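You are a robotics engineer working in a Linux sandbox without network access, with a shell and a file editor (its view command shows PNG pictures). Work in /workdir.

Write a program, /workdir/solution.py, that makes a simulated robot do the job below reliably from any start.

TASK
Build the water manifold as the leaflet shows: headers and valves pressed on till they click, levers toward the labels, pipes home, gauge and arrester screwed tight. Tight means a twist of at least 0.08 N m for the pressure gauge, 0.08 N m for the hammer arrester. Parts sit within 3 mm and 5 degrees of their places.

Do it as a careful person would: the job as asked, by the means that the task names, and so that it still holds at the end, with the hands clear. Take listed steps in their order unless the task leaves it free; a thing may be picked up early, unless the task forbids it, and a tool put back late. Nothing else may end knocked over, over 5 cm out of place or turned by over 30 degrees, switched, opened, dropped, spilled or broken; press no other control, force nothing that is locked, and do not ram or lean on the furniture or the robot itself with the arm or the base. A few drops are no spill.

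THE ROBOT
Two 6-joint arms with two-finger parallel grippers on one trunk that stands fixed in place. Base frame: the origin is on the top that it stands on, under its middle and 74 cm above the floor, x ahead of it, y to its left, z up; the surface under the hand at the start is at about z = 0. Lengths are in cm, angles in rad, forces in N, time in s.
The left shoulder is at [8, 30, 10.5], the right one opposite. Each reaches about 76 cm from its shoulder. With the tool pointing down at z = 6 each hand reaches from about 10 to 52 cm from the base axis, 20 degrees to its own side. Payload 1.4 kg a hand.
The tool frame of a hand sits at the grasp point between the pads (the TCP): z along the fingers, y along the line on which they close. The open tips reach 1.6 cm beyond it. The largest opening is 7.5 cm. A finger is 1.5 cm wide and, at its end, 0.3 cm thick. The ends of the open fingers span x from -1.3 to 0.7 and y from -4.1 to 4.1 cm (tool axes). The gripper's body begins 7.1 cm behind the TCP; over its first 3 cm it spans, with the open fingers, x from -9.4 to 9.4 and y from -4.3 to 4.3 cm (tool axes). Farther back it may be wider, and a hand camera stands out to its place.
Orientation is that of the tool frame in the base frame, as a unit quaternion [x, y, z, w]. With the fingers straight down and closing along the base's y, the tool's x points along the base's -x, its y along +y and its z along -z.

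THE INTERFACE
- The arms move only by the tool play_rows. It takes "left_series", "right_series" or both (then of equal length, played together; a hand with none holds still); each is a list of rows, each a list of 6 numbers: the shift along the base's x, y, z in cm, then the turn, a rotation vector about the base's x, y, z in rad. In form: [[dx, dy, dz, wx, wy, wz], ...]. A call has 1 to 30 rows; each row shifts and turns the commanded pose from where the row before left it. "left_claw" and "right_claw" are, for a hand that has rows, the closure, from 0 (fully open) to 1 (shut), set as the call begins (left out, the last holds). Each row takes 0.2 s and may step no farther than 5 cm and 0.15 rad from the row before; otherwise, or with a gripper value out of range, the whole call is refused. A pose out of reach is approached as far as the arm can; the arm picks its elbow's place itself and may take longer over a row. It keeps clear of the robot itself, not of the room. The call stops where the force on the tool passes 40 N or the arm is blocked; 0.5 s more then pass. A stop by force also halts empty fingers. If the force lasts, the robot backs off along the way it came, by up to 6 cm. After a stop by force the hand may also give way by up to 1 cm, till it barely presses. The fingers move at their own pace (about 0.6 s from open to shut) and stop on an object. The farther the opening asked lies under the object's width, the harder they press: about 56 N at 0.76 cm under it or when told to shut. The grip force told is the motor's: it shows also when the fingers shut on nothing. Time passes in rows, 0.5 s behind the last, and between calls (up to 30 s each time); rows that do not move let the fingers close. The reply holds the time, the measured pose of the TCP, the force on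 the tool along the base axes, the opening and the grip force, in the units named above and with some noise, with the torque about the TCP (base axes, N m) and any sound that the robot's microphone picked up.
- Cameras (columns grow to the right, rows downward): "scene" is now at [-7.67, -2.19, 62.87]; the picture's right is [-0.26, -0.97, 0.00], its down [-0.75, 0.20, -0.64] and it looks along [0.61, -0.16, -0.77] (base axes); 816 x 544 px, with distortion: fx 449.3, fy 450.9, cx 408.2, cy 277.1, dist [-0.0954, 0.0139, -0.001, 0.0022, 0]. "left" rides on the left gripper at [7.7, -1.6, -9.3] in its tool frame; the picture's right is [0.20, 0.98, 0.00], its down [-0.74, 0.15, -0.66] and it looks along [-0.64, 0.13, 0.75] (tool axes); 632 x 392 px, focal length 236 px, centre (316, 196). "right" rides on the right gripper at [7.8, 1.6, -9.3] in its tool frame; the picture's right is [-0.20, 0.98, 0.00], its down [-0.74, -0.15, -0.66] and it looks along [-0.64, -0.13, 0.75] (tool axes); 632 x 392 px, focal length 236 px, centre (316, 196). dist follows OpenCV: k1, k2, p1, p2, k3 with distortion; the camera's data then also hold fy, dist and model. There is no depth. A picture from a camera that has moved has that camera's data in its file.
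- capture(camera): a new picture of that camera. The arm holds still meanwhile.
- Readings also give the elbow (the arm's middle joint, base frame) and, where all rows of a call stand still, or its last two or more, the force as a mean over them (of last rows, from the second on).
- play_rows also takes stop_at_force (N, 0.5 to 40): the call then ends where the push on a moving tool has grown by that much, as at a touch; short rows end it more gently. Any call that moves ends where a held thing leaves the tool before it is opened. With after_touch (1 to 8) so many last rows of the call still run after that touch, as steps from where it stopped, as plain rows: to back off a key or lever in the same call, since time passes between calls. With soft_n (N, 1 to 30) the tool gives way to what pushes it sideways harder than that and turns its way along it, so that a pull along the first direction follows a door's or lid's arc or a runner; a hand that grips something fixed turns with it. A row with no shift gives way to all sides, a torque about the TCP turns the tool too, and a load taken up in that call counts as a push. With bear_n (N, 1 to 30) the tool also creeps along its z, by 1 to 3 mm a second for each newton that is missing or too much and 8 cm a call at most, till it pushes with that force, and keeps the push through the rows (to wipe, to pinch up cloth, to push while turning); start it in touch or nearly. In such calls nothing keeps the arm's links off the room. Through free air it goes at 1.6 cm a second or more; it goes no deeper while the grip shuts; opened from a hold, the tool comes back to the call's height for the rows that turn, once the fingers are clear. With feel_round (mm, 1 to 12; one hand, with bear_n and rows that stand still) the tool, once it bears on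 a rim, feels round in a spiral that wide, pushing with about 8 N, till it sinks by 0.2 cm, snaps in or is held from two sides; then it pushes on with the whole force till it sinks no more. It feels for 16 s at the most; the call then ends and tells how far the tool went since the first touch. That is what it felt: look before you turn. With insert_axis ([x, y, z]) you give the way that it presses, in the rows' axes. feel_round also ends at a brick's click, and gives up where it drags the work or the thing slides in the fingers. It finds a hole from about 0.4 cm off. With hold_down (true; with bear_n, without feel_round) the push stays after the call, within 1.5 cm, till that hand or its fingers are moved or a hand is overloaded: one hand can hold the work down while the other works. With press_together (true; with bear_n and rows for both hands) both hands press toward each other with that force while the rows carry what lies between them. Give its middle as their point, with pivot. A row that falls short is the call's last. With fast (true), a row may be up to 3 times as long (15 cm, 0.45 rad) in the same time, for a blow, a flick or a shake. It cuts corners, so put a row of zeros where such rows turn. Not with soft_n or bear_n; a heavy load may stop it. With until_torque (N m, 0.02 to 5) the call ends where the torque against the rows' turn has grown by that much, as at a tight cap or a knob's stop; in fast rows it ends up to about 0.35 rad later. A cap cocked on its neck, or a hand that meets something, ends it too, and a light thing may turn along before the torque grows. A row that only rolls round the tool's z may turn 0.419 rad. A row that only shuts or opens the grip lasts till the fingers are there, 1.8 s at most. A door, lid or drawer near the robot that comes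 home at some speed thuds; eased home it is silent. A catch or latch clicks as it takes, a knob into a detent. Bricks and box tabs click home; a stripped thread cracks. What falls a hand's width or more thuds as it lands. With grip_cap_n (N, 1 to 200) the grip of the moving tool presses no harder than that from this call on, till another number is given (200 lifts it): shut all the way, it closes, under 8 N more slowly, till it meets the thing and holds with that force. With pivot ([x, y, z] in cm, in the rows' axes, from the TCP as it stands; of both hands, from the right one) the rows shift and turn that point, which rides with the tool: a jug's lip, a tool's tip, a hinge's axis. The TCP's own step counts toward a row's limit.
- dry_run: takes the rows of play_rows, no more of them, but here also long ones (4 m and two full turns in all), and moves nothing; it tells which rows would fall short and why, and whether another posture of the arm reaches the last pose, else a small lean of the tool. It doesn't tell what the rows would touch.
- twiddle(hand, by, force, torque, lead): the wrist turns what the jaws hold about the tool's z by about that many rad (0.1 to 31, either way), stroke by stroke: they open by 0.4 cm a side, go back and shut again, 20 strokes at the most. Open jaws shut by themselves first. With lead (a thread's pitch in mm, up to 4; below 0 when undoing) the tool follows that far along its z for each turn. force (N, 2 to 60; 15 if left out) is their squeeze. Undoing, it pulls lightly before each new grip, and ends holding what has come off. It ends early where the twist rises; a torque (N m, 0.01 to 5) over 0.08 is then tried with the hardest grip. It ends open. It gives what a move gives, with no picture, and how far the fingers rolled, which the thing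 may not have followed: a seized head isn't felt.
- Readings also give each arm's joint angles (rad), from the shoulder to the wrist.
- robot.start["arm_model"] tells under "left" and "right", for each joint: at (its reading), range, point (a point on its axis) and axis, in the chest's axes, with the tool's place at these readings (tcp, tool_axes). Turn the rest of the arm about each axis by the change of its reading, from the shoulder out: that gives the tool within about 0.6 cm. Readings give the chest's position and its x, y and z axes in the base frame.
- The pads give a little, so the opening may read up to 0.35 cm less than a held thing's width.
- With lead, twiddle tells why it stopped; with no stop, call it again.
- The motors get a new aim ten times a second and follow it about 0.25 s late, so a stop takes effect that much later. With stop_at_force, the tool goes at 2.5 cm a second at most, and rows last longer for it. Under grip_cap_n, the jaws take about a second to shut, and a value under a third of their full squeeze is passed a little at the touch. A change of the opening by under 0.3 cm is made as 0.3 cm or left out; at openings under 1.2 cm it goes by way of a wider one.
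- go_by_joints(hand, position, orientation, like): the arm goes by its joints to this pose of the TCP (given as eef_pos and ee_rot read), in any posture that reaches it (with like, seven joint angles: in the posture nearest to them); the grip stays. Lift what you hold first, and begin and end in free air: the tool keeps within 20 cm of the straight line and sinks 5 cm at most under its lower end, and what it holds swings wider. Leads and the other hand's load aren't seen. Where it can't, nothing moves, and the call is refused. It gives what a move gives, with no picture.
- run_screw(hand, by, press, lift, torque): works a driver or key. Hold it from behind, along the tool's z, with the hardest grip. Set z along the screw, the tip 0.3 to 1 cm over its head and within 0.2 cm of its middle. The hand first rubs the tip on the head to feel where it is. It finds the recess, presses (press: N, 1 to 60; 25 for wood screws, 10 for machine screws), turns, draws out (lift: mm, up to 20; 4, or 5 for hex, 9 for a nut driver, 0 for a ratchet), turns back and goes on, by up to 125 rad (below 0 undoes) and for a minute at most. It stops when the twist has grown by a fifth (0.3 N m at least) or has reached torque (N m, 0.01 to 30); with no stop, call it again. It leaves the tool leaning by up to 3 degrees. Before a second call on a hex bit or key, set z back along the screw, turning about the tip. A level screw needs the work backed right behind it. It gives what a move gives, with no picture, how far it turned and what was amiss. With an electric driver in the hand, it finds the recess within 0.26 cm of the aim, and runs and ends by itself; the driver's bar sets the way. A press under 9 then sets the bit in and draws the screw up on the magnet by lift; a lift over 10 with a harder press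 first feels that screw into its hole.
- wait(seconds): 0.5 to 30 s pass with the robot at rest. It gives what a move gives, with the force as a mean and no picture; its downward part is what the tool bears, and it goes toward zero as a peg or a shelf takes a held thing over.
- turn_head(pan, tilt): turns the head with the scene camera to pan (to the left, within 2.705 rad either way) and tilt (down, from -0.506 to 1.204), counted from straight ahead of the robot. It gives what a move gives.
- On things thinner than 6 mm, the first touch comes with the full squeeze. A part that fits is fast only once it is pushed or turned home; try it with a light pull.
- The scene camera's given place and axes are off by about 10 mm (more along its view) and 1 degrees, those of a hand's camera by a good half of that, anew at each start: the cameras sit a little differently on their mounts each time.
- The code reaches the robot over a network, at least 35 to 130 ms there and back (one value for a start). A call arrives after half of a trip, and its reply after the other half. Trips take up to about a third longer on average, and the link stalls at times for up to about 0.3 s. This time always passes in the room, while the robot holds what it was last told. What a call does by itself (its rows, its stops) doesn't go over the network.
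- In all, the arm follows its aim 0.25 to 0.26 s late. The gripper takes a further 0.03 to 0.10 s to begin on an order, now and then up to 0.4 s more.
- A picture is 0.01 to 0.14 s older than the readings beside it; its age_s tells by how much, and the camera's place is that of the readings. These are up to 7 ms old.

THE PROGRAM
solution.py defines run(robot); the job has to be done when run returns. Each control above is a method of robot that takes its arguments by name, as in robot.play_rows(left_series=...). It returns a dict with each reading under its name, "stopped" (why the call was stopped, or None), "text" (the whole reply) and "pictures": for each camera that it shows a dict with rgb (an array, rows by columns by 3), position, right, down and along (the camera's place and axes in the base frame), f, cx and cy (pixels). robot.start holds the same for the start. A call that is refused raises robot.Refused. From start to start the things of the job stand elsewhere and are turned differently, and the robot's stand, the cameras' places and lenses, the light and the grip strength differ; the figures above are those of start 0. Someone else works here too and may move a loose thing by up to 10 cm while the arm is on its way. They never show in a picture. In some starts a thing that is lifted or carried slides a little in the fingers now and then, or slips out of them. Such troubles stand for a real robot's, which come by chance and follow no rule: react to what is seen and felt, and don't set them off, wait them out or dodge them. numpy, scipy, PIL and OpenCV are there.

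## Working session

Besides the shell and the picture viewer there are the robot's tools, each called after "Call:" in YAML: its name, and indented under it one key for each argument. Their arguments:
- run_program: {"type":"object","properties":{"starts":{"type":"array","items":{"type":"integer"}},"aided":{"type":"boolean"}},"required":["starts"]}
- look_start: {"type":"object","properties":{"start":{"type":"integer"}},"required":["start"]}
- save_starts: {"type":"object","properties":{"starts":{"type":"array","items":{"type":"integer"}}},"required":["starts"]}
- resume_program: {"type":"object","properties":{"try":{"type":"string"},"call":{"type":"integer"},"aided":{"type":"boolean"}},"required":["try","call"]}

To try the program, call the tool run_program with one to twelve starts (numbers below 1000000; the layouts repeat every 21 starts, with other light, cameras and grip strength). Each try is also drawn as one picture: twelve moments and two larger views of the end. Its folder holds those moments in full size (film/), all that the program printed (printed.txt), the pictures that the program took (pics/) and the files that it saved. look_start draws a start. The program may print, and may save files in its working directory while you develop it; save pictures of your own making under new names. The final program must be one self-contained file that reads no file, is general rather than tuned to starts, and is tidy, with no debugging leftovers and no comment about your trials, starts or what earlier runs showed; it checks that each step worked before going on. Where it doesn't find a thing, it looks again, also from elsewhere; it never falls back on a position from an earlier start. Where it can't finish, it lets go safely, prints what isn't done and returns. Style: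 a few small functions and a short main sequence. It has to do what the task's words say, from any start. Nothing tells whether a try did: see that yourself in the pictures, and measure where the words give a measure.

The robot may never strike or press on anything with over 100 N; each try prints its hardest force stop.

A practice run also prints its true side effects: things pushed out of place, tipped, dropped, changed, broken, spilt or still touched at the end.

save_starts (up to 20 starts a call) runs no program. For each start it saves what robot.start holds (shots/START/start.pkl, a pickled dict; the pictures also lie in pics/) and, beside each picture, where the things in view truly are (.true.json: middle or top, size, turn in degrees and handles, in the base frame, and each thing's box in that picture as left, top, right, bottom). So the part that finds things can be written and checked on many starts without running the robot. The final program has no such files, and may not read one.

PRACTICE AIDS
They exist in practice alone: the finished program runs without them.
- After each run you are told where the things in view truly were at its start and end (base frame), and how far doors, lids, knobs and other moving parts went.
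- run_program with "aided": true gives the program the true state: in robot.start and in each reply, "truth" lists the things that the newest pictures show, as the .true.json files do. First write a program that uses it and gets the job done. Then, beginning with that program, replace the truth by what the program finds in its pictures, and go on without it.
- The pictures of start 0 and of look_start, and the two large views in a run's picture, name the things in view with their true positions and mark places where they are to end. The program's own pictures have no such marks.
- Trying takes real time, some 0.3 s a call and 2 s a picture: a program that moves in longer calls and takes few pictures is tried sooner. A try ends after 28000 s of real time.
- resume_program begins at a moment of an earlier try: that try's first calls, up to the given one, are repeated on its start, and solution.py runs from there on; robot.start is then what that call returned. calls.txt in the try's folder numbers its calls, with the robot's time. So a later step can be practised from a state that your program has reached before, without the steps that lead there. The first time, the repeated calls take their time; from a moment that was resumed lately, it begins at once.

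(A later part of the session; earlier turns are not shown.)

```bash
cd /workdir; cat src/50_arm.py
```

```text
# ---------------------------------------------------------------- the arms

OPEN = 7.5
BAND = np.array([0.0075, 0.0186, 0.018, 0.0185, 0.017, 0.0125])  # how far friction lets each joint trail its aim
TREMBLE = 1.15 * np.array([1, 1, -1, 1, 1, 1])
STIFFNESS = np.array([8000, 8000, 8000, 1000, 1000, 1000])  # N cm a rad
PARKED = {"left": np.array([-0.55, 0.0, 1.75, 1.35, np.pi / 2, 0]), "right": np.array([-1.65, 0.35, 1.4, 1.35, np.pi / 2, 0])}


class Setback(Exception):
    """A step didn't work out."""


def short_rows(reply):
    """The numbers of the rows that fall short, and by about how much the first of them does."""
    listed = re.search(r"(?:arm can|fall short): row ([\d, ]+)", reply["text"])
    if not listed:
        return [], 0.0
    by = re.search(r"short by ([\d.]+) cm and ([\d.]+) rad", reply["text"])
    return [int(n) for n in re.findall(r"\d+", listed[1])], float(by[1]) + 10 * float(by[2]) if by else 9.0


class Arm:
    """One arm. Postures q are joint angles as they are read; poses are true ones, as far as they are known."""

    def __init__(self, robot, hand):
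        self.robot, self.hand = robot, hand
        self.base, self.bias = HERE, np.zeros(6)
        self.tare = 1.0  # what the arm's own weight adds, in N at the tool; sag is the rest of it, in each joint
        self.hold(None)
        self.clicked, self.shunned = False, []  # shunned are postures in which something went wrong
        self.note(robot.start)
        self.told_mount = self.mount = inv(self.told) @ View(robot.start["pictures"][hand]).T
        self.aim = self.told
        self.relax()

    def listen(self, reply):
        heard = [line for line in reply["text"].splitlines() if line.startswith("heard")]
        self.clicked |= any("snap" in line or "click" in line for line in heard)
        return reply

    def note(self, reply):
        self.reply, self.width = self.listen(reply), reply[self.hand + "_width"]
        self.told = pose(Rotation.from_quat(reply[self.hand + "_ee_rot"]).as_matrix(), reply[self.hand + "_eef_pos"])

    @property
    def q(self):
        return inverse(self.hand, self.told)

    @property
    def pose(self):
        return self.pose_at(self.q)

    def pose_at(self, q):
        return self.base @ forward(self.hand, q + self.bias)

    def posture_for(self, T):
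        return inverse(self.hand, inv(self.base) @ T) - self.bias

    def load(self, T):
        """What the hand holds, as a scene, with the tool at a pose."""
        return [(self.held.kind.body, T @ self.held.T)] if self.held else []

    def shape(self, q, first_link=0):
        """The arm in a posture as a scene: the hand, what it holds, and the links from first_link on."""
        T, joints = links(self.hand, q + self.bias)
        T, joints = self.base @ T, apply(self.base, [joints[0] - 7 * EZ, *joints])
        bones = [(body, frame(a, b - a, np.cross(b - a, (1, 2, 0.1)))) for body, a, b in zip(LINKS, joints, joints[1:])]
        return [(hand_body(round(self.width, 1)), T), *self.load(T), *bones[first_link:]]

    def capture(self):
        """A picture from the hand's camera, placed in the tool's frame."""
        view = View(self.listen(self.robot.capture(camera=self.hand))["pictures"][self.hand])
        self.told, view.T = view.T @ inv(self.told_mount), self.mount
        return view

    def lead(self, q, point=(0, 0, 0)):
        """How far its aim must lead each of the soft joints to hold up one newton at a point of the tool's frame."""
        heights = forward(self.hand, q + 1e-4 * np.eye(7, 6))[:, 2] @ np.r_[point, 1]
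        return (heights[:6] - heights[6]) / 1e-4 / STIFFNESS

    def band(self, q):
        """How far friction lets the joints trail their aims in a posture; it grows with the load on them."""
        load = 0.17 * self.held.kind.weight * abs(self.lead(q)) if self.held else np.zeros(6)
        return BAND + (0, max(0.0193 * np.sin(q[1]), -0.006) + load[1], load[2], 0, 0, 0)

    def aim_for(self, q, push=0.0):
        """The command that keeps the arm in a posture, bearing its load and pushing down with a force."""
        load = self.held.kind.weight * self.lead(q, self.held.place) if self.held else 0
        aim = q + load + (self.tare - push) * self.lead(q) + self.sag
        return forward(self.hand, np.clip(aim, Q_LOW + 0.01, Q_HIGH - 0.01))

    def relax(self):
        """Aims the arm afresh at where it is, so that it presses on nothing."""
        aim = self.aim_for(self.q)
        with suppress(self.robot.Refused):
            self.note(self.robot.go_by_joints(hand=self.hand, position=aim[:3, 3].tolist(),
                                              orientation=Rotation.from_matrix(aim[:3, :3]).as_quat().tolist()))
            self.aim = aim

    def rows(self, rows, **options):
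        """Plays rows, of which the first that falls short is the last; returns how many were played."""
        self.note(self.robot.play_rows(**{self.hand + "_series": np.asarray(rows, float).tolist()}, **options))
        played = min(short_rows(self.reply)[0], default=len(rows))
        self.aim = self.told if self.reply["stopped"] else reduce(stepped, rows[:played], self.aim)
        return played

    def play(self, postures, push=0.0):
        """Aims at these postures one after the other, and gives up where it falls far short. Tells whether all were
        within reach."""
        aims, rows, worst = [self.aim, *(self.aim_for(q, push) for q in postures)], [], 0.0
        for step in map(step_between, aims, aims[1:]):
            count = 1 + int(max(norm(step[:3]) / 4.8, norm(step[3:]) / 0.145))
            rows += [step / count] * count
        while rows:
            played = self.rows(rows[:30])
            stopped, worst = self.reply["stopped"], max(worst, short_rows(self.reply)[1])
            if stopped:
                self.relax()
                raise Setback(stopped)
            if worst > 1.3:
                self.rows([-rows[played - 1]])
                self.relax()
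                break
            rows = rows[played:]
        return worst == 0

    def balk(self, postures):
        """How much the robot would balk at these postures, lest it meet itself; 0 if not at all."""
        aims = [self.aim, *map(self.aim_for, postures[::-1 - len(postures) // 30][::-1])]
        rows = [step.tolist() for step in map(step_between, aims, aims[1:])]
        short, by = short_rows(self.robot.dry_run(**{self.hand + "_series": rows}))
        return min((len(short) + by) / 2, 2.0)

    def setbacks_at(self, q):
        return sum(norm(q - other) < 0.2 for other in self.shunned)

    def glide(self, route, pace=1.0):
        """The postures to aim at for going smoothly along a route, each joint led by its friction."""
        route = np.array([self.q, *np.clip(route, Q_LOW + 0.02, Q_HIGH - 0.02)])
        lengths = np.r_[0, np.cumsum(abs(np.diff(route, axis=0) * (1.2, 1.2, 1, 0.8, 0.8, 0.7)).max(1) + 1e-6)]
        count = 3 + int(lengths[-1] / (0.075 * pace))
        at = lengths[-1] * (1 - np.cos(np.pi * np.arange(count + 1) / count)) / 2
        path = np.column_stack([np.interp(at, lengths, joint) for joint in route.T])
        way = np.diff(path, axis=0) / np.diff(at)[:, None] * min(lengths[-1], 0.2)
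        return [q + 0.95 * self.band(q) * np.tanh(v / 0.006) for q, v in zip(path[1:], way)]

    def follow(self, route, pace=1.0, push=0.0):
        self.play(self.glide(route, pace), push)

    def slide(self, T):
        """Goes to a pose along a straight line, as far as that is within reach."""
        here = self.pose
        step = step_between(here, T)
        self.follow([self.posture_for(stepped(here, k * step)) for k in (0.2, 0.4, 0.6, 0.8, 1)], 0.6)

    def settle(self, T, free=True, shake=1.5, swings=7, push=0.0):
        """Gets to a near pose exactly: a dying tremble frees the joints from their friction. In free air, what it
        still misses by is put down to the arm's weight."""
        goal = self.posture_for(T)
        if leeway(goal) < -0.05:
            raise Setback("out of reach")
        band = self.band(goal)
        tremble = np.outer(np.linspace(shake, 0.85, swings) * (-1) ** np.arange(swings), TREMBLE * band)
        through = self.play([*(goal + np.repeat(tremble, 2, 0)), goal], push)
        miss, lead = goal - self.q, self.lead(goal)
        if free and through and abs(miss).max() < 0.05:
            extra = 0.5 * (miss / band ** 2) @ lead / ((lead / band ** 2) @ lead)
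            self.tare = np.clip(self.tare + extra, -1, 3.5)
            self.sag = np.clip(self.sag + 0.7 * miss - extra * lead, -0.04, 0.04)

    def lower(self, T, push=0.0):
        """Goes down to a pose at which it may touch something; returns by how much it misses."""
        self.slide(backed(T, 0.2))
        for _ in range(3):
            self.settle(T, False, 1.15, 4, push)
            if norm((self.pose - T)[:3, 3]) < 0.2:
                break
        return norm((self.pose - T)[:3, 3])

    def jiggle(self, poses):
        """Goes slowly through near poses, trembling a different way at each, so that a part finds its hole."""
        aims, signs = [], hadamard(8)[:, 1:7]
        for k, q in enumerate(self.posture_for(np.array(poses))):
            aims += 2 * [q + 1.25 * self.band(q) * signs[k // 2 % 8] * (-1) ** k]
        self.play([*aims, q])

    def arrive(self, T):
        """Settles at a pose in free air, again if it misses; most exactly along the line on which the fingers close."""
        for within in (0.22, 0.25, 0.3, 0.35, 0.45):
            self.settle(T, True, 1.2, 4)
            if norm((inv(T) @ self.pose)[:3, 3] * (0.7, 1, 0.6)) < within:
                return
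        raise Setback("the %s hand doesn't get to its place" % self.hand)

    def hold(self, part, grip=None):
        """Notes what the fingers hold: a Part with its pose in the tool's frame. anchor is that pose before any slip."""
        self.held, self.anchor, self.grip, self.sag = part, part and part.T, grip, np.zeros(6)

    def set_width(self, width, **options):
        self.rows([np.zeros(6)], **{self.hand + "_claw": float(np.clip(1 - width / OPEN, 0, 1))}, **options)


def backed(T, distance):
    """Tool poses drawn back upward, square to the line on which the fingers close."""
    up, back = EZ - T[..., 2:3, 1] * T[..., :3, 1], np.array(T)
    back[..., :3, 3] += distance * up / norm(up, axis=-1, keepdims=True)
    return back


def calibrate(arm, sightings):
    """Fits the joints' offsets, the arm's stand and its camera's mount to pictures of the plate."""
    def errors(x):
        base, mount = shift(x[6:9]) @ turn(x[9:12], (30, -10, 0)), arm.finger_mount @ shift(x[12:15]) @ turn(x[15:])
        off = [s.weight @ step_between(s.plate, base @ forward(arm.hand, s.q + x[:6]) @ mount @ s.seen) for s in sightings]
        return np.concatenate([x / spread, *off]), base, mount

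    spread = np.r_[[0.04] * 6, 1, 1, 0.3, 0.004, 0.004, 0.015, [0.08] * 3, [0.006] * 3]
    x = least_squares(lambda x: errors(x)[0], np.zeros(18), x_scale=spread, loss="soft_l1", f_scale=2).x
    arm.bias, (_, arm.base, arm.mount) = x[:6], errors(x)
```

```bash
cd /workdir; cat src/80_steps.py
```

```text
# ---------------------------------------------------------------- looking for parts

LOOKOUTS = [(x, y, 0.2) for x, ys in ((-16, (-4, -24, -44)), (7, (-44, -26, -4, 18, 38)), (-16, (38, 18))) for y in ys]


def anywhere(point):
    return True


def take_turn(bench, arm):
    park(bench, bench.arms[arm is bench.arms[0]])


def survey(bench, lost=None):
    for arm in bench.arms:
        park(bench, arm)
    update(bench, *head_view(bench), anywhere, lost)


def lookout(bench, arm, spot, distance):
    """A posture with a clear sight of a spot, and unlike those tried lately; None if the arm has none."""
    options, obstacles = [], bench.obstacles(arm)
    for extra, offset in ((0, (-1, 0, 0)), (0.3, (-1, 0, 4)), (0.4, (4, 0, -1)), (0.4, (-7, 0, -2)), (0.6, (0, 9, -2)), (0.6, (0, -9, -2))):
        postures, slant = viewpoints(arm, spot, distance * EZ + offset)
        tried = sum(np.maximum(0.8 - norm(postures - q, axis=1), 0) for q in [q for q, _ in bench.looks] + arm.shunned)
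        options += zip(extra + slant + tried + 0.2 * norm(postures - arm.q, axis=1), postures)
    screens = [(body, T) for body, T in bench.things() if body.gap(apply(inv(T), [spot]))[0] > 0.5]
    for _, q in sorted(options, key=lambda option: option[0]):
        eye = (arm.pose_at(q) @ arm.mount)[:3, 3]
        if (elbow_room(arm, q[None], hand_points(OPEN)) > 0.8 and room(arm, q, obstacles, 2.5) >= 2.5 and
                all(body.cast(apply(inv(T), eye), (spot - eye)[None] @ T[:3, :3])[0] > 0.95 for body, T in screens)):
            return q


def inspect(bench, spot, lost=None, distance=12):
    """Looks at a spot from close by; from the head, if no hand can."""
    for arm in bench.arms[::-1 if spot[1] < -3 else 1]:
        take_turn(bench, arm)
        if arm.width < OPEN - 0.3:
            arm.set_width(OPEN)
        goal = lookout(bench, arm, spot, distance)
        if goal is not None:
            bench.looks.append((goal, spot))
            travel(bench, arm, goal)
            for part in update(bench, *hand_view(bench, arm), lambda point: norm((point - spot)[:2]) < distance + 3, lost):
                part.sure &= norm((part.place - spot)[:2]) < 8
            return
    bench.looks.append((arm.q, spot))
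    survey(bench, lost)


def looks_at(bench, place):
    return sum(norm(spot - place) < 4 for _, spot in bench.looks)


def search(bench, kinds, near=None):
    """Looks all over the table, with the hands' cameras and then from the head, until no part of these kinds is missing."""
    spots = list(apply(bench.site, LOOKOUTS))
    if near is not None:
        spots = [near * (1, 1, 0) + 2 * EZ] + sorted(spots, key=lambda spot: norm(spot - near))
    for spot in [*sorted(spots, key=lambda spot: looks_at(bench, spot)), None]:
        missing = [kind for kind in kinds if bench.misses(kind)]
        if not missing:
            return
        with suppress(Setback):
            survey(bench, missing[0]) if spot is None else inspect(bench, spot, missing[0], 17)


def watch_plate(bench):
    """Makes sure that the plate is still where it was; if it has been moved, finds it again."""
    def stayed(seen):
        return seen.match > 0.6 and norm(step_between(bench.plate, seen.T) * (1, 1, 0, 0, 0, 18)) < 0.5

    spread = (1, 1, 0.01, 0.001, 0.001, 0.05)
    view, arms = head_view(bench)
    seen = fit(view, bench.built, bench.plate, arms + bench.before_landmark(), spread)
    LOG("  watch", seen.match, seen.count, err(bench.plate, seen.T))
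    if seen.count < 100 or stayed(seen):
        return
    for arm in bench.arms:
        park(bench, arm)
    (view, arms), body = head_view(bench), joined(bench.mounted)
    seen = fit(view, body, bench.plate, arms, spread)
    if seen.match < 0.7:
        moves = np.array([shift((x, y, 0)) for x, y in product(np.arange(-12, 12, 0.4), repeat=2)])
        guesses = [T for a in range(-40, 41, 2) for T in likeliest(view, body, bench.plate @ turn(a * DEG * EZ), arms, moves, 1)]
        seen = max(seen, *(fit(view, body, T, arms, spread) for T in guesses), key=lambda f: f.match * f.count)
    LOG("  WATCH", seen.match, seen.count, err(bench.plate, seen.T))
    if seen.match > 0.6 and not stayed(seen):
        print("The plate has been moved.")
        bench.plate = levelled(seen.T)
        bench.loose = [replace(part, sure=False, match=0.4) for part in bench.loose]
        survey(bench)


# ---------------------------------------------------------------- picking up and putting down

SLIPS = [np.array([shift((x, 0, z)) @ turn(a * DEG * EY) for x, z, a in product(
    np.arange(-1.2, 1.3, 0.2), np.arange(-1.2, 1.7, 0.2), angles)]) for angles in ((0,), range(-21, 22, 3))]


def spun(kind, T):
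    """The poses to try for a part that is expected at T."""
    return [T @ turn(a * DEG * EZ) for a in ((0, 28, -28) if kind.body.spin else (0,))]


def locate(view, kind, T, others):
    fits = [track(view, kind.body, guess, others, (0.6, 0.6, 0.4, 0.03, 0.03, 0.1)) for guess in spun(kind, T)]
    return max(fits, key=lambda f: f.match)


def check_way_down(arm, tool):
    """Makes sure that the robot will let the hand go to a near pose, and settle there."""
    q = arm.posture_for(tool)
    if arm.balk([q + k * TREMBLE * arm.band(q) for k in (0, 1.2, -1.2)]) > min(0.3 * arm.setbacks_at(arm.q), 1.5):
        arm.shunned.append(arm.q)
        raise Setback("the %s arm would get too near to the robot" % arm.hand)


def check_before_grip(bench, arm, part, move):
    """Looks at a part from just above its grip, and corrects its pose."""
    view, hand = hand_view(bench, arm)
    others, handle = bench.things(part) + hand, shift(move.grip.middle)
    seen = locate(view, part.kind, move.start, others)
    seen.T = drooped(part.kind, seen.T)
    moved = step_between(move.start @ handle, seen.T @ handle)
    LOG("  pre", seen.match, moved[:3], moved[3:] / DEG)
    part.match, part.sure = seen.match, seen.match > 0.7
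    if seen.match > 0.45:
        part.T = seen.T
    if seen.match < 0.45 or norm(moved[:3]) > 1.5 or norm(moved[3:]) > 0.25:
        raise Setback("the %s isn't where it was" % part.kind.name)
    for rival in recognise(view, [replace(part, sure=True)], others)[:1]:
        if rival.kind is not part.kind or norm(step_between(part.T, rival.T)[3:]) > 1:
            bench.loose[bench.loose.index(part)] = replace(rival, T=grounded(bench, view, rival))
            raise Setback("the %s isn't what it seemed" % part.kind.name)


def pick(bench, part, move):
    arm, grip = move.arm, move.grip
    take_turn(bench, arm)
    arm.set_width(move.width)
    above, part.sure = arm.posture_for(backed(move.start @ grip.T, LIFT)), False
    travel(bench, arm, above)
    arm.shunned.append(above)
    bench.looks.clear()
    check_before_grip(bench, arm, part, move)
    tool = part.T @ grip.T
    check_pose(bench, arm, tool, move.start @ grip.T, grip.width, part)
    check_way_down(arm, tool)
    part.match, part.sure = 0.4, False
    arm.arrive(backed(tool, LIFT - 0.5))
    try:
        if arm.lower(tool) > 0.4:
            arm.play([arm.q])
        handle = apply(inv(arm.pose) @ part.T, grip.middle)
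        if handle[2] > 1.45 or norm((arm.pose - tool)[:2, 3]) > 0.8:
            raise Setback("something is in the fingers' way")
        arm.set_width(0)
        if abs(arm.width - grip.width + 0.1) > 0.5:
            raise Setback("the fingers missed the %s" % part.kind.name)
    except Setback:
        let_go(arm, move.width)
        raise
    off = step_between(HERE, inv(arm.pose) @ tool)
    bench.loose.remove(part)
    arm.shunned.pop()
    arm.hold(Part(part.kind, shift(off[:3] * (1, 0, 1)) @ turn(off[4] * EY) @ inv(grip.T)),
             replace(grip, doubt=grip.doubt if handle[2] < 1.3 else np.inf))
    arm.slide(backed(arm.pose, LIFT))


def look_at_load(bench, arm):
    """Sees how the part sits in the fingers now; it may have slid and turned between the pads. Returns the picture,
    the hand in it, and whether the part could be made out."""
    def merit(seen):
        slip = step_between(HERE, seen.T @ inv(arm.anchor))
        return seen.match * min(seen.count / 40, 1) - min(abs(slip[4]) * 2.3, 0.25) - 0.05 * norm(slip[:3])

    view, hand = hand_view(bench, arm)
    held, near, fingers, fits = arm.held, copy(view), [(hand[0][0], HERE)], []
    near.T = arm.mount
    for pitch in (0, 35, -35, 70, -70):
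        guess = turn(pitch * DEG * EY) @ arm.anchor
        starts = spun(held.kind, guess) + [T for slips in SLIPS for T in likeliest(near, held.kind.body, guess, fingers, slips, 2)]
        fits += [fit(near, held.kind.body, T, fingers, (0.15, 0.03, 0.15, 0.015, 0.02, 0.03), pivot=np.zeros(3)) for T in starts]
        seen = max(fits, key=lambda f: merit(f) + 0.03 * (f is fits[0]))
        if seen.match > 0.45:
            break
    LOG("   load", [round(float(f.match), 2) for f in fits[:7]], len(fits), seen.match, seen.count, err(held.T, seen.T))
    if seen.match > 0.3:
        held.T, arm.anchor = seen.T, arm.anchor if seen is fits[0] else seen.T
    return view, hand[:1] + arm.load(arm.pose), seen.match > 0.3 or fits[0].match > 0.24


def let_go(arm, width):
    arm.hold(None)
    arm.play([arm.q])
    arm.set_width(width)
    arm.slide(backed(arm.pose, LIFT))


def check_load(bench, arm, goal):
    """Makes sure that the held part can still be brought to a goal, as it sits in the fingers now."""
    check_pose(bench, arm, goal @ inv(arm.held.T), goal @ arm.grip.T, arm.grip.width)


def put_down(bench, arm, move):
    travel(bench, arm, arm.posture_for(backed(move.goal @ move.grip.T, LIFT)))
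    *_, sure = look_at_load(bench, arm)
    check_load(bench, arm, move.goal)
    tool = shift(-0.1 * EZ) @ move.goal @ inv(arm.held.T)
    check_way_down(arm, tool)
    miss = arm.lower(tool, 1.0)
    bench.loose.append(Part(arm.held.kind, move.goal, 0.4, sure and miss < 1 and move.steps > 1))
    let_go(arm, move.release)


# ---------------------------------------------------------------- fitting parts

NUT_GRIPS = {GAUGE: (4.1, OPEN, 25), ARRESTER: (4.0, 5.2, 55)}  # the tool's height, the opening and the squeeze
ASKEW = 2.2 * DEG  # a lever that is farther round is put right
TIGHT = 0.16  # N m beyond the arm's own friction: twice what is asked


def drift(bench, view, hand):
    """The move from where things are to where the arm, in its present posture, takes them to be."""
    seen = track(view, bench.built, bench.plate, hand + bench.before_landmark(), (0.3, 0.3, 0.3, 0.01, 0.01, 0.01), 12)
    return seen.T @ inv(bench.plate) if seen.match > 0.4 else HERE


def seating_pose(bench, arm, goal):
    """The tool's pose that would bring the held part to goal, going by one picture of both."""
    view, hand, sure = look_at_load(bench, arm)
    if not sure:
        raise Setback("the %s can't be made out in the fingers" % arm.held.kind.name)
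    return drift(bench, view, hand) @ goal @ inv(arm.held.T)


def misfit(kind, T, goal):
    """How far a part is from a goal: sideways, upward and in its turn. For a header, the worse of its clips counts."""
    ends = [(0, 2.2, 0), (0, kind.body.lo[1] + 3.4, 0)] if kind.family == "header" else [(0, 0, 0)]
    off = apply(T, ends) - apply(goal, ends)
    return SimpleNamespace(aside=norm(off[:, :2], axis=1).max(), height=off[:, 2].max(), turn=norm(step_between(T, goal)[3:]))


def held_misfit(arm, tool):
    """How far the held part is from where it would be with the tool at a pose."""
    return misfit(arm.held.kind, arm.pose @ arm.held.T, tool @ arm.held.T)


def line_up(bench, arm, goal):
    """Brings the held part to just above its seat; returns the tool's pose for the seated part."""
    gate = shift((ENTRY[arm.held.kind.family][0] + 0.5) * EZ)
    tool = seating_pose(bench, arm, goal)
    for k in range(6):
        check_load(bench, arm, goal)
        if k == 0:
            arm.slide(gate @ tool)
        arm.settle(gate @ tool, True, 1.2, 5)
        tool = seating_pose(bench, arm, goal)
        off = held_misfit(arm, gate @ tool)
        LOG("  lineup", off.aside, off.height, off.turn / DEG)
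        if k and off.aside < 0.12 + 0.02 * k and abs(off.height) < 0.3 and off.turn < (1 + 0.2 * k) * DEG:
            break
    if off.aside > 0.4 or off.turn > 4 * DEG:
        raise Setback("the %s can't be lined up" % arm.held.kind.name)
    return tool


def insert(bench, arm, goal):
    """Lowers the held part onto its seat until it has entered. The camera is least sure of distances, so each new try
    is a little farther from it or nearer to it. Returns the tool's pose for the seated part."""
    rim, inside = ENTRY[arm.held.kind.family]
    heights = np.r_[np.linspace(rim + 0.3, rim - 0.6, 12), np.linspace(rim - 0.6, inside - 0.55, 4)]
    step = unit((goal - arm.pose @ arm.mount)[:3, 3] * (1, 1, 0)) * (0.25 if arm.held.kind.family == "pipe" else 0.1)
    for number, k in enumerate((0, 1, -1, 2, 0, -2, 3)):
        tool = line_up(bench, arm, goal)
        arm.jiggle([shift(k * step + height * EZ) @ tool for height in heights])
        tool = seating_pose(bench, arm, goal)
        height = held_misfit(arm, tool).height
        LOG("  down", k, step, height, held_misfit(arm, tool).aside, held_misfit(arm, tool).turn / DEG)
        if height < inside:
            return shift(k * step) @ tool
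        if number == 0 and height > rim:
            step = -step
        arm.slide(shift(0.8 * EZ) @ arm.pose)
    raise Setback("the %s didn't go in" % arm.held.kind.name)


def press_home(bench, arm, goal, tool):
    """Presses harder and harder until the held part has clicked, if it is one that does, and shows to be down."""
    silent = arm.held.kind.family == "pipe"
    arm.settle(tool, False, 1.0, 2, 5)
    for push in (10, 15, 20, 24, 28, 32, 35, 38, 41, 44):
        clicked = arm.clicked
        arm.settle(arm.pose, False, 1.0, 2, push)
        LOG("  press", push, held_misfit(arm, tool).height, held_misfit(arm, tool).aside, arm.reply[arm.hand + "_force"], arm.width)
        if clicked or silent and push > 20:
            arm.play([arm.q])
            height = held_misfit(arm, seating_pose(bench, arm, goal)).height
            LOG("  unloaded", height, arm.reply[arm.hand + "_force"])
            if height < (0.5 + 0.05 * (push - 24) if silent else 0.45):
                return
    raise Setback("the %s didn't go home" % arm.held.kind.name)


def seen_on_seat(bench, arm, seat):
    """The pose in which a part shows at its seat; None if it can't be made out there."""
    view, hand = hand_view(bench, arm)
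    body, home, off = seat.kind.body, bench.plate @ seat.T, drift(bench, view, hand)
    others = hand + [(other, T) for other, T in bench.things() if other is not body or norm(T - home) > 1e-6]
    fits = [fit(view, body, off @ home, others, (0.1, 0.1, 0.5, 0.02, 0.02, 0.05), start=shift(z * EZ) @ off @ home)
            for z in (0, 0.6, 1.2)]
    seen = max(fits, key=lambda f: f.match + 0.04 * (f is fits[0]))
    LOG("  seen", [round(float(f.match), 2) for f in fits], err(off @ home, seen.T))
    return inv(off) @ seen.T if seen.match > 0.4 else None


def swivel(bench, arm, seat, T, tool, width):
    """Turns a mounted valve, which shows at T, on its stub until its lever faces the label; tool is a grip on it."""
    home = bench.plate @ seat.T
    for _ in range(4):
        twist = 0.0 if T is None else step_between(T, home)[5]
        if abs(twist) < ASKEW:
            return
        LOG("SWIVEL", twist / DEG)
        try:
            arm.arrive(backed(tool, LIFT - 0.5))
            arm.lower(tool)
            arm.set_width(0)
            arm.settle(turn((twist + 0.02 * np.sign(twist)) * EZ, home[:3, 3]) @ arm.pose, False, 1.0, 4)
        finally:
            let_go(arm, width)
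        T = seen_on_seat(bench, arm, seat)
    print("The lever of a %s may be askew." % seat.kind.name)


def fit_on(bench, arm, move, seat):
    above = arm.posture_for(backed(move.goal @ move.grip.T, LIFT))
    travel(bench, arm, above)
    arm.clicked = False
    try:
        tool = insert(bench, arm, move.goal)
        if seat.kind not in NUT_GRIPS:
            press_home(bench, arm, move.goal, tool)
    except Setback:
        arm.play([arm.q])
        if not arm.clicked:
            arm.grip = replace(arm.grip, doubt=arm.grip.doubt + 6)
            arm.shunned.append(above)
            arm.slide(backed(arm.pose, LIFT))
            raise
    tool = arm.pose
    let_go(arm, move.release)
    T = seen_on_seat(bench, arm, seat)
    if T is None and not arm.clicked:
        bench.loose.append(Part(seat.kind, move.goal, 0.4))
        raise Setback("the %s doesn't show on its seat" % seat.kind.name)
    if T is not None and misfit(seat.kind, T, move.goal).height > (0.9 if seat.kind in NUT_GRIPS else 0.55):
        bench.loose.append(Part(seat.kind, T, 0.4, True))
        raise Setback("the %s isn't home" % seat.kind.name)
    bench.add(seat)
    if seat.kind in NUT_GRIPS:
        bench.slack[seat] = 0.0
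    if seat.kind.family == "valve":
        swivel(bench, arm, seat, T, tool, move.release)


def stroke(arm, T, lean):
    """The postures of the longest clockwise turn that an arm can make about a nut, gripping it at T."""
    postures = arm.posture_for(np.array([T @ turn(-a * EZ) @ pose(DOWN) @ turn(lean * EY) for a in np.arange(180) * 0.07]))
    ends = np.r_[-1, np.nonzero(leeway(postures) < 0.05)[0], len(postures)]
    k = np.diff(ends).argmax()
    return postures[ends[k] + 1:ends[k + 1]]


def twists(arm, segments, push):
    """Goes through the segments of a stroke, and gives the torque at the end of each."""
    for segment in segments:
        arm.follow(segment, 0.8, push)
        yield arm.reply[arm.hand + "_torque"][2]


def turn_down(bench, arm, seat, postures):
    """Turns a nut stroke by stroke until it is tight. The grip is such that it slips on a nut that is well tight."""
    _, width, squeeze = NUT_GRIPS[seat.kind]
    segments = np.array_split(postures[1:], 1 + len(postures) // 11)
    go_round(arm, postures, 0)
    idle, firm = list(twists(arm, segments, 0)), 0
    LOG("  idle", idle)
    for _ in range(12):
        go_round(arm, postures, 0)
        arm.set_width(0, grip_cap_n=squeeze)
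        if arm.width < 1.5:
            bench.mounted.remove(seat)
            del bench.slack[seat]
            raise Setback("the %s isn't on its stud" % seat.kind.name)
        for twist, friction, segment in zip(twists(arm, segments, 3.0), idle, segments):
            bench.slack[seat] += 0.07 * len(segment)
            firm = firm + 1 if twist > friction + TIGHT else 0
            LOG("  twist", twist, bench.slack[seat], arm.width)
            if firm == 2:
                return
        arm.play([arm.q])
        arm.set_width(width, grip_cap_n=200)
    raise Setback("the %s doesn't get tight" % seat.kind.name)


def way_in(arm, postures):
    """Tool poses that lead from above a nut, leaning if need be, to one of the postures of its stroke; and to which."""
    for lean, k in product((0, 15, -15, 30, -30, 40, -40), range(len(postures))):
        T = arm.pose_at(postures[k])
        way = np.array([*(backed(T @ turn(lean * DEG * EY), height) for height in (7.5, 4, 0)), T])
        if leeway(arm.posture_for(way[:3])).min() > 0.15:
            return way, k
    raise Setback("the %s hand can't get at the nut" % arm.hand)


def go_round(arm, postures, k):
    """Goes along a stroke to its k-th posture."""
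    now = np.argmin(norm(postures - arm.q, axis=1))
    arm.follow(postures[np.linspace(now, k, abs(now - k) + 1).round().astype(int)], 1.3)


def screw_tight(bench, seat):
    height, width, _ = NUT_GRIPS[seat.kind]
    T = bench.plate @ seat.T @ shift(height * EZ)
    options = [(stroke(arm, T, lean * DEG), arm, abs(lean)) for arm in bench.arms for lean in (0, 8, -8)]
    postures, arm, _ = max(options, key=lambda option: len(option[0]) - 2 * option[2])
    way, k = way_in(arm, postures)
    take_turn(bench, arm)
    arm.set_width(width)
    travel(bench, arm, arm.posture_for(way[0]))
    try:
        for T in way[2:]:
            arm.slide(T)
        turn_down(bench, arm, seat, postures)
    finally:
        arm.play([arm.q])
        arm.set_width(width, grip_cap_n=200)
        go_round(arm, postures, k)
        for T in way[2::-2]:
            arm.slide(T)
    T = seen_on_seat(bench, arm, seat)
    if bench.slack[seat] < 4 * np.pi and (T is None or misfit(seat.kind, T, bench.plate @ seat.T).height > 0.3):
        raise Setback("the %s sticks before it is down" % seat.kind.name)
    del bench.slack[seat]
```

```bash
cd /workdir; cat src/90_main.py; cat src/60_bench.py
```

```text
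# ---------------------------------------------------------------- the job

def in_the_way(bench, part, seat, near):
    """The fewest of the near parts without which a part can get to a seat, or be put down; None if it never can."""
    if not plan(bench.without(near), part, seat):
        return None
    for other in near[::-1]:
        fewer = [p for p in near if p is not other]
        if plan(bench.without(fewer), part, seat):
            near = fewer
    return near


def make_room(bench, part, seat):
    """Sets aside what keeps a part from its seat: a neighbour, or else the awkwardly lying part itself."""
    def distance(other):
        return other.kind.body.gap(apply(inv(other.T), [part.place, apply(bench.plate, seat.place)]), 0).min()

    near = sorted((other for other in bench.loose if other is not part and distance(other) < 24), key=distance)[:10]
    for goal in (seat, None):
        for other in in_the_way(bench, part, goal, near) or [part] * (goal is None):
            if not seen_enough(bench, other):
                return inspect(bench, other.place)
            move = plan(bench, other, None)
            if move:
                bench.vacated.append(other.place)
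                return pick(bench, other, move)
    part.sure, bench.looks = False, bench.looks[-2:]
    for arm in bench.arms:
        arm.shunned.clear()
    raise Setback("the %s can't be gripped" % part.kind.name)


def seen_enough(bench, part):
    return part.sure or looks_at(bench, part.place) >= 3


def fetch(bench, seats):
    """Picks up a part for one of the seats, or does what must come first: finding it, looking closer, making room."""
    missing = [kind for kind in seats if bench.misses(kind)]
    parts = [part for kind in seats for part in sorted(bench.loose[::-1], key=lambda p: not p.sure) if part.kind is kind]
    for part in parts:
        if not seen_enough(bench, part):
            return inspect(bench, part.place, part.kind if part.kind in missing else None)
        move = plan(bench, part, seats[part.kind])
        if move:
            return pick(bench, part, move)
    if parts:
        return make_room(bench, parts[0], seats[parts[0].kind])
    if len(bench.looks) > 3 * len(LOOKOUTS):
        raise Setback("the %s can't be found" % missing[0].name)
    if len(bench.looks) < 2:
        survey(bench, missing[0])
    search(bench, missing)


def deliver(bench, arm, seat):
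    """Fits the held part or puts it down; if it has slipped out, finds it again."""
    kind, place = arm.held.kind, apply(arm.pose, arm.held.place)
    arm.set_width(0)
    if arm.width < 0.8:
        LOG("DROPPED", place)
        let_go(arm, OPEN)
        return search(bench, [kind], place)
    if not look_at_load(bench, arm)[-1]:
        arm.grip = replace(arm.grip, doubt=np.inf)
    move = plan(bench, Part(kind, arm.pose @ arm.held.T), seat, arm)
    if not move:
        arm.shunned.clear()
        raise Setback("no place for the %s" % kind.name)
    arm.grip = move.grip
    return fit_on(bench, arm, move, seat) if move.final else put_down(bench, arm, move)


def advance(bench, step):
    """Does the next thing toward finishing a step of the leaflet; with no step, toward emptying the hands."""
    if step:
        watch_plate(bench)
    seats = {}
    for seat in step:
        if seat not in bench.mounted:
            seats.setdefault(seat.kind, seat)
    for arm in bench.arms:
        if arm.held:
            return deliver(bench, arm, seats.get(arm.held.kind))
    if step:
        return screw_tight(bench, next(iter(bench.slack))) if bench.slack else fetch(bench, seats)


def keep_at(bench, action, finished, tries):
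    """Repeats an action, whatever the setbacks, until the work is finished."""
    trouble = "it takes too many tries"
    for _ in range(tries):
        if finished():
            return
        try:
            action()
        except (Setback, bench.robot.Refused) as setback:
            LOG("SETBACK", setback)
            print("Trying again:", setback)
            trouble = setback
    if not finished():
        raise Setback(trouble)


def prepare(bench):
    """Finds the plate and the parts, and learns where the hands and their cameras really are."""
    find_plate(bench)
    update(bench, *head_view(bench), anywhere)
    for arm in bench.arms:
        learn_mount(bench, arm)
        park(bench, arm)
    learn_head(bench)
    survey(bench)
    for arm in bench.arms:
        take_turn(bench, arm)
        learn_arm(bench, arm)
    search(bench, KINDS)


def stand_clear(bench):
    """Puts down whatever is still held, and takes the hands away from the work."""
    def clear():
        return not any(arm.held or abs(arm.q - PARKED[arm.hand]).max() > 0.1 for arm in bench.arms)

    def withdraw():
        advance(bench, [])
        for arm in bench.arms:
            park(bench, arm)

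    keep_at(bench, withdraw, clear, 4)


def run(robot):
    bench = Bench(robot)
    try:
        try:
            prepare(bench)
            for step in STEPS:
                keep_at(bench, lambda: advance(bench, step), lambda: all(map(bench.done, step)), 50 + 14 * len(step))
        finally:
            if bench.plate is not None:
                stand_clear(bench)
    except (Setback, robot.Refused) as trouble:
        print("Stopped:", trouble)
    left = [seat.kind.name for seat in SEATS if not bench.done(seat)]
    print("Not done: " + ", ".join(left) if left else "The manifold is built.")
# ---------------------------------------------------------------- the bench

KINDS = (COLD, HOT, GAUGE, ARRESTER, BLUE_VALVE, RED_VALVE, BLUE_PIPE, RED_PIPE, WHITE_PIPE)
TABLE = Body([(WOOD, box((0, 58), (-65, 45), (-3, 0)))])


class Bench:
    """The robot, and what is known of the things before it."""

    def __init__(self, robot):
        self.robot, self.arms = robot, [Arm(robot, hand) for hand in SIDE]
        self.plate, self.built = None, PLATE.body
        self.site = self.head = None  # the poses of the plate as it was first found, and of the head's camera
        self.mounted, self.loose = [], []
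        self.looks = []  # the postures and spots of the close looks since the last grip
        self.vacated = []  # places from which parts had to be taken away
        self.slack = {}  # nuts that are on their studs but not tight, and how far each has been turned

    def fixed(self):
        return [*((body, self.site) for body in FIXTURES), (PLATE.body, self.plate),
                *((p.kind.body, self.plate @ p.T) for p in self.mounted)]

    def add(self, part):
        """Notes a part as mounted; its pose is in the plate's frame. Plate, headers and valves are the landmark."""
        self.mounted.append(part)
        self.built = joined([p for p in self.mounted if not p.kind.round])

    def done(self, seat):
        return seat in self.mounted and seat not in self.slack

    def needs(self, kind):
        return sum(seat.kind is kind and seat not in self.mounted for seat in SEATS)

    def misses(self, kind):
        return sum(part.kind is kind for part in self.loose) < self.needs(kind)

    def before_landmark(self):
        return [(p.kind.body, self.plate @ p.T) for p in self.mounted if p.kind.round] + [
            (p.kind.body, p.T) for p in self.loose]

    def things(self, without=None):
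        return self.fixed() + [(part.kind.body, part.T) for part in self.loose if part is not without]

    def obstacles(self, arm):
        """All that an arm may run into."""
        other = self.arms[arm is self.arms[0]]
        return self.things() + other.shape(other.q) + TRUNK

    def without(self, parts):
        """The bench as it would be without some of the loose parts."""
        other = copy(self)
        other.loose = [part for part in self.loose if part not in parts]
        return other

    def ground(self, pts):
        """The height of the table, board or plate under points."""
        over = [(abs(apply(inv(T), pts)[:, :2]) < half).all(1) for T, half in ((self.plate, (10, 18)), (self.site, (17.5, 44)))]
        return np.select(over, [PLATE_TOP, BOARD_TOP], 0.0)

    def on_table(self, pts):
        x, y, _ = apply(inv(self.site), pts).T
        return (x > -36) & (x < 36) & (abs(y) < 58)


def joined(parts):
    return Body(PLATE.body.solids + [(colour, apply(p.T, pts)) for p in parts for colour, pts in p.kind.body.solids])


def levelled(T):
    """The nearest pose in which the plate can lie."""
    return frame(np.r_[T[:2, 3], PLATE_TOP], EZ, T[:3, 0])


def head_picture(bench):
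    """A picture from the head, and the arms that are in the way."""
    view = View(bench.robot.capture(camera="scene")["pictures"]["scene"])
    return view, [piece for arm in bench.arms for piece in arm.shape(arm.q)]


def find_plate(bench):
    """Finds the mounting plate, turning the head if need be. It lies level, which the picture is put right by."""
    for pan in (None, 0.0, -0.6, 0.6):
        if pan is not None:
            bench.robot.turn_head(pan=pan, tilt=0.9)
        view, arms = head_picture(bench)
        view.balance([(TABLE, HERE)])
        rough = suspects(view, [PLATE], arms, lambda p: 0 * p[:, 0] + PLATE_TOP - 0.4, lambda p: TABLE.gap(p) < 4, 3)
        for part in sorted((f.part for f in weigh(view, rough, arms)), key=lambda p: -p.match)[:1]:
            seen = fit(view, PLATE.body, part.T, arms, (2, 2, 2, 0.03, 0.03, 0.1))
            if seen.match > 0.6:
                bench.site = bench.plate = levelled(turn(np.cross(seen.T[:3, 2], EZ), view.T[:3, 3]) @ seen.T)
                bench.head = bench.plate @ inv(seen.T) @ view.T
                return
    raise Setback("the mounting plate can't be found")


def head_view(bench):
    """A picture from the head in its true place, and the arms that are in the way."""
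    view, arms = head_picture(bench)
    view.T = bench.head
    return view.balance(bench.fixed() + arms), arms


def learn_head(bench):
    """Finds more exactly how the head's camera sits, from the whole of the plate."""
    view, arms = head_view(bench)
    seen = fit(view, bench.built, bench.plate, arms + bench.before_landmark(), (1.5, 1.5, 1.5, 0.03, 0.03, 0.03))
    if seen.match > 0.6:
        bench.head = bench.plate @ inv(seen.T) @ view.T


def hand_view(bench, arm):
    """A picture from a hand, placed by the arm's pose, and the fingers and load that are in the way."""
    view = arm.capture()
    view.T = arm.pose @ arm.mount
    hand = [(finger_body(round(arm.width, 2)), arm.pose)] + arm.load(arm.pose)
    return view.balance(bench.things() + hand), hand


def update(bench, view, hidden, region, lost=None):
    """Brings the list of loose parts up to date with a picture, within a region. Pipes are looked for in their rack
    and where they were last seen, unless their kind is the lost one."""
    blockers = bench.fixed() + hidden
    racked = [Part(kind, bench.site @ shift(hole)) for kind in KINDS if kind.family == "pipe" for hole in RACK_HOLES]
    hints = [part for part in bench.loose + racked if in_sight(view, part, blockers) > 0.5]
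    unseen = [part for part in bench.loose if part not in hints]
    others = blockers + [(part.kind.body, part.T) for part in unseen]
    mounted = [replace(part, T=bench.plate @ part.T) for part in bench.mounted]
    kinds = [kind for kind in KINDS if bench.needs(kind) and (kind.family != "pipe" or kind is lost)]
    found = recognise(view, hints + suspects(view, kinds, others, bench.ground, bench.on_table), others)
    found = [replace(part, T=grounded(bench, view, part)) for part in found if bench.needs(part.kind) and region(part.place)
             and in_sight(view, part, blockers) > 0.4
             and not any(overlap(part, other) for other in unseen + ([] if part.sure else mounted))]

    def clearer(new):
        return next((old for old in bench.loose if twins(old, new) and not new.sure and old.match > new.match + 0.1), new)

    def gone(part):
        screens = blockers + [(p.kind.body, p.T) for p in found if p.kind.family != part.kind.family]
        return any(overlap(part, new) or twins(part, new) for new in found) or (
            region(part.place) and in_sight(view, part, screens) > 0.7 and (
                norm(part.place - view.T[:3, 3]) < 27 or colour_match(view, part, blockers).agreement < 0.3))

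    found = list(dict.fromkeys(map(clearer, found)))
    bench.loose = found + [part for part in bench.loose if not gone(part)]
    return found


def drooped(kind, T):
    """A part's pose; for a lying valve with its lever on the ground, which a picture from above hardly tells."""
    if kind.family == "valve" and abs(T[2, 2]) < 0.25 and abs(T[2, 0]) < 0.37:
        return T @ turn(np.sign(T[2, 1]) * (DROOP - np.arcsin(T[2, 0])) * EZ)
    return T


def grounded(bench, view, part):
    """A part's pose, moved along the line of sight until it touches what it rests on."""
    T = drooped(part.kind, part.T)
    corners, ray = apply(T, part.kind.body.verts), unit(part.place - view.T[:3, 3])
    height = (corners[:, 2] - bench.ground(corners + 0.15 * (part.place - corners))).min()
    return shift(ray * height / max(-ray[2], 0.5)) @ T if abs(height) < 0.7 else T


def in_sight(view, part, blockers):
    """The share of a part that a picture should show."""
    pts = apply(part.T, core_points(part.kind)[0])
    uv = view.project(pts)
    return np.mean(view.inside(uv) & (view.cast(blockers, uv)[0] > apply(inv(view.T), pts)[:, 2] - 0.5))


# ---------------------------------------------------------------- getting about

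# The routes to try: how far the hand climbs at the start, from how high it comes down, and how much these ways slant.
CLIMBS = ((0, 0, 0), (4, 4, 0), (0, 7, 0), (7, 0, 0), (8, 8, 0), (13, 5, 0), (5, 13, 0), (13, 13, 0),
          (8, 8, 0.8), (13, 13, 0.8), (19, 19, 0), (19, 19, 0.8), (26, 26, 0))


def room(arm, q, obstacles, enough):
    return clearance(arm.shape(q, 2), obstacles, enough)


def raised(arm, q, height, slant):
    """A posture like q with the hand higher up, by a way that slants toward the middle of the arm's reach; it draws
    back and leans out where it has to."""
    T = arm.pose_at(q)
    inward = np.r_[6, -30 * SIDE[arm.hand], T[2, 3]] - T[:3, 3]
    backs = np.clip(norm(inward) - 35, -slant * height, slant * height) + np.arange(0, 30, 2)
    postures = arm.posture_for(np.array([shift(height * EZ + back * unit(inward)) @ T for back in backs]))
    postures = postures[postures[:, 2] > FORE_BEND + 0.4]
    return np.clip(postures[0], Q_LOW + 0.05, Q_HIGH - 0.05) if len(postures) else q


def shortfall(arm, route, obstacles, limit):
    """By how much a route comes closer to things than it should; near its ends it may come closer."""
    steps = [np.linspace(a, b, 2 + int(abs(b - a).max() / 0.06))[1:] for a, b in zip(route, route[1:])]
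    postures, worst = np.vstack(steps), 0.0
    ends = [(q, room(arm, q, obstacles, 2.5)) for q in (route[0], route[-1])]
    for q in postures[np.argsort(abs(np.arange(len(postures)) - len(postures) / 2))]:
        need = min(2.5, *(gap - 0.4 + 7 * abs(q - end).max() for end, gap in ends))
        worst = max(worst, need - room(arm, q, obstacles, need))
        if worst >= limit:
            break
    return worst


def best_route(bench, arm, goal):
    """The lowest route to a posture that is clear; it may be narrower where none was before."""
    def climb(q, height, slant):
        return [q, *(raised(arm, q, step, slant) for step in range(height, 0, -6)[::-1])]

    obstacles, best, least = bench.obstacles(arm), None, min(1.2 + 0.3 * arm.setbacks_at(goal), 2.7)
    for up, down, slant in CLIMBS:
        route = climb(arm.q, up, slant) + climb(goal, down, slant)[::-1]
        short = shortfall(arm, route, obstacles, least)
        if short < least:
            short += arm.balk(arm.glide(route[1:]))
        if short < least:
            best, least = route[1:], short
        if least < 0.01:
            break
    if best is None:
        raise Setback("no clear way for the %s arm" % arm.hand)
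    return best


def travel(bench, arm, goal):
    """Takes an arm to a posture; where it stops short, it goes on by a new route."""
    arm.shunned.append(goal)
    for within in (0.06, 0.1, 0.15):
        arm.follow(best_route(bench, arm, goal))
        if abs(arm.q - goal).max() < within:
            arm.shunned.pop()
            return
        arm.relax()
    raise Setback("the %s arm doesn't get through" % arm.hand)


def park(bench, arm):
    if abs(arm.q - PARKED[arm.hand]).max() > 0.1:
        travel(bench, arm, PARKED[arm.hand])


def viewpoints(arm, target, offset):
    """Postures that have a target at an offset in the tool's frame, with how far from upright the camera sees it."""
    leans = [np.zeros(3)] + [tilt * DEG * rot(k * 45 * DEG * EZ)[0] for tilt in (20, 40, 55) for k in range(8)]
    attitudes = np.array([rot(lean) @ rot(k * 30 * DEG * EZ) @ DOWN for lean in leans for k in range(12)])
    poses = pose(attitudes, target) @ inv(shift(offset))
    postures, eyes = arm.posture_for(poses), (poses @ arm.mount)[:, :3, 3] - target
    ok = leeway(postures) > 0.1
    return postures[ok], np.arccos(eyes[ok, 2] / norm(eyes[ok], axis=1))


def learn_mount(bench, arm):
    """Finds how the hand's camera really sits, from the open fingers in its picture."""
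    view, fingers = arm.capture(), Body(finger_body(round(arm.width, 2)).solids[:6])
    view.balance([(body, inv(arm.pose) @ T) for body, T in bench.fixed()] + [(fingers, HERE)])
    palm = [(Body(finger_body(round(arm.width, 2)).solids[6:]), HERE)]
    fits = [fit(view, fingers, HERE, palm, (1, 1, 1, 0.005, 0.005, 0.005), (16, 10, 6, 4, 3, 2, 2), start=shift(p))
            for p in ((0, 0, 0), (0.6, 0, -0.6), (-0.6, 0, 0.6), (0, 0, -1))]
    best = max(fits, key=lambda f: f.match)
    arm.finger_mount = arm.mount = inv(best.T) @ arm.mount
    return best.match


def learn_arm(bench, arm, count=7):
    """Looks at the plate from several postures to learn where the hand really is."""
    targets = apply(bench.plate, [(-3, y - 5 * SIDE[arm.hand], 0) for y in (-5, 5)])
    postures = np.vstack([q[slant < 60 * DEG] for q, slant in (viewpoints(arm, p, (-1, 0, 16)) for p in targets)])
    postures = postures[(leeway(postures) > 0.2) & (abs(postures[:, 5]) < 1.6)]
    obstacles, sightings, tried = bench.obstacles(arm), [], []
    while len(sightings) < count:
        if len(tried) > 2 * count or not len(postures):
            raise Setback("the %s hand's camera can't make out the plate" % arm.hand)
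        novelty = np.min([norm((postures - q) * (2, 2, 2, 1, 1, 0.5), axis=1) for q in tried], 0) if tried else 0
        k = np.argmax(novelty - 0.15 * norm(postures - arm.q, axis=1))
        goal, postures = postures[k], np.delete(postures, k, 0)
        if room(arm, goal, obstacles, 4.5) < 4.5:
            continue
        tried.append(goal)
        try:
            travel(bench, arm, goal)
        except Setback:
            continue
        view, hand = hand_view(bench, arm)
        others = hand + bench.before_landmark()
        rough = track(view, bench.built, bench.plate, others, (3, 3, 3, 0.1, 0.1, 0.1), 50 if len(sightings) < 3 else 20)
        seen = fit(view, bench.built, rough.T, others, (3, 3, 3, 0.1, 0.1, 0.1), pivot=bench.plate[:3, 3])
        if seen.match > 0.55 and seen.count > 100:
            doubt = np.linalg.inv(seen.info + 1e-3 * np.eye(6)) + np.diag([0.12] * 3 + [0.006] * 3) ** 2
            sightings.append(SimpleNamespace(q=arm.q, plate=bench.plate, seen=inv(view.T) @ seen.T,
                                             weight=np.linalg.inv(np.linalg.cholesky(doubt))))
            calibrate(arm, sightings)
```

```bash
sleep 560; cut -c1-200 /tmp/cov1.txt
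```

```text
(no output)
```

```bash
while [ ! -f /tmp/bash_jobs.1000/4235b37a0e42/rc ]; do sleep 5; done; cut -c1-330 /tmp/cov1.txt
```

```text
0 grips 25 cpu 56: 
1 grips 28 cpu 56: 
2 grips 28 cpu 51: 
3 grips 29 cpu 52: 
4 grips 28 cpu 53: red le [ 54. -52.   2.] right steps 3 h[-0.5 -0.1  3. ] w4.0/5.4 tilt 19->18 to [21.  7.  2.] up0 cost 5.6
5 grips 30 cpu 133: ASIDE blue leve [ 31. -34.   4.] right steps 1 h[-0.5  0.1  3.9] w5.4/5.4 tilt 9->9 to [23. 10.  1.] up1 cost 0.5
6 grips 31 cpu 104: ASIDE white pla [ 48. -35.   5.] right steps 1 h[0.  0.  5.6] w3.6/3.6 tilt 9->9 to [23. 10.  1.] up1 cost 0.5
7 grips 31 cpu 114: ASIDE blue plas [ 41. -47.   5.] right steps 1 h[0.  0.  5.6] w3.6/3.6 tilt 9->9 to [23. 10.  1.] up1 cost 0.5; red le [ 51. -56.   1.] right steps 3 h[0.  0.  0.7] w3.4/4.3 tilt 27->27 to [ 22. -12.   2.] up0 cost 4.2; blue l [ 22. -37.   2.] right steps 2 h[-0.5 -0.2  3.9] w4.0/5.4 tilt 37->54 to [ 14. -50.
8 grips 27 cpu 58: blue l [ 22. -46.   2.] right steps 2 h[-0.5 -0.1  3. ] w4.7/5.0 tilt 45->45 to [ 23. -25.   1.] up1 cost 5.1
9 grips 32 cpu 119: ASIDE red plast [ 48. -41.   5.] right steps 1 h[0.  0.  5.6] w3.6/3.6 tilt 9->9 to [23. 10.  1.] up1 cost 0.6; red le [ 53. -51.   2.] right steps 3 h[0.  0.  1.5] w2.9/4.3 tilt 18->18 to [ 16. -42.   1.] up0 cost 3.6
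10 grips 27 cpu 58: blue l [ 15. -34.   1.] right steps 3 h[-0.5 -0.2  3.9] w5.4/5.4 tilt 29->29 to [ 22. -22.   2.] up0 cost 4.6
11 grips 28 cpu 58: red le [ 54. -44.   2.] right steps 3 h[0.  0.  3.4] w7.4/7.5 tilt 12->14 to [21.  7.  2.] up0 cost 6.9
12 grips 27 cpu 57: red le [ 52. -38.   2.] right steps 3 h[0.  0.  1.5] w2.9/4.3 tilt 2->0 to [21.  7.  2.] up0 cost 4.1
13 grips 27 cpu 54: blue l [ 14. -33.   1.] right steps 3 h[-0.5 -0.2  3. ] w5.4/5.4 tilt 29->29 to [ 22. -12.   2.] up0 cost 6.8
14 grips 27 cpu 56: 
15 grips 30 cpu 58: blue l [ 22. -28.   2.] right steps 3 h[-0.5 -0.1  4.9] w4.4/5.4 tilt 10->9 to [21.  7.  2.] up0 cost 6.1
16 grips 27 cpu 57: blue l [ 16. -30.   2.] left steps 2 h[-0.5  0.1  4.9] w4.6/4.3 tilt 30->63 to [ 23. -21.   1.] up1 cost 5.8
17 grips 28 cpu 55: 
18 grips 28 cpu 53: blue l [ 37. -34.   2.] right steps 3 h[0.  0.  3.4] w7.4/7.5 tilt 21->23 to [22.  3.  2.] up0 cost 3.6; blue l [ 22. -44.   2.] right steps 2 h[-0.5 -0.1  3. ] w4.7/4.9 tilt 45->45 to [ 23. -20.   1.] up1 cost 4.4
19 grips 29 cpu 55: red le [ 53. -40.   2.] right steps 3 h[0.  0.  0.7] w2.9/4.3 tilt 18->18 to [21.  7.  2.] up0 cost 5.9
20 grips 27 cpu 55: blue l [ 26. -45.   2.] right steps 2 h[-0.5 -0.2  3.9] w4.9/5.4 tilt 37->54 to [ 14. -50.   0.] up1 cost 4.1
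```

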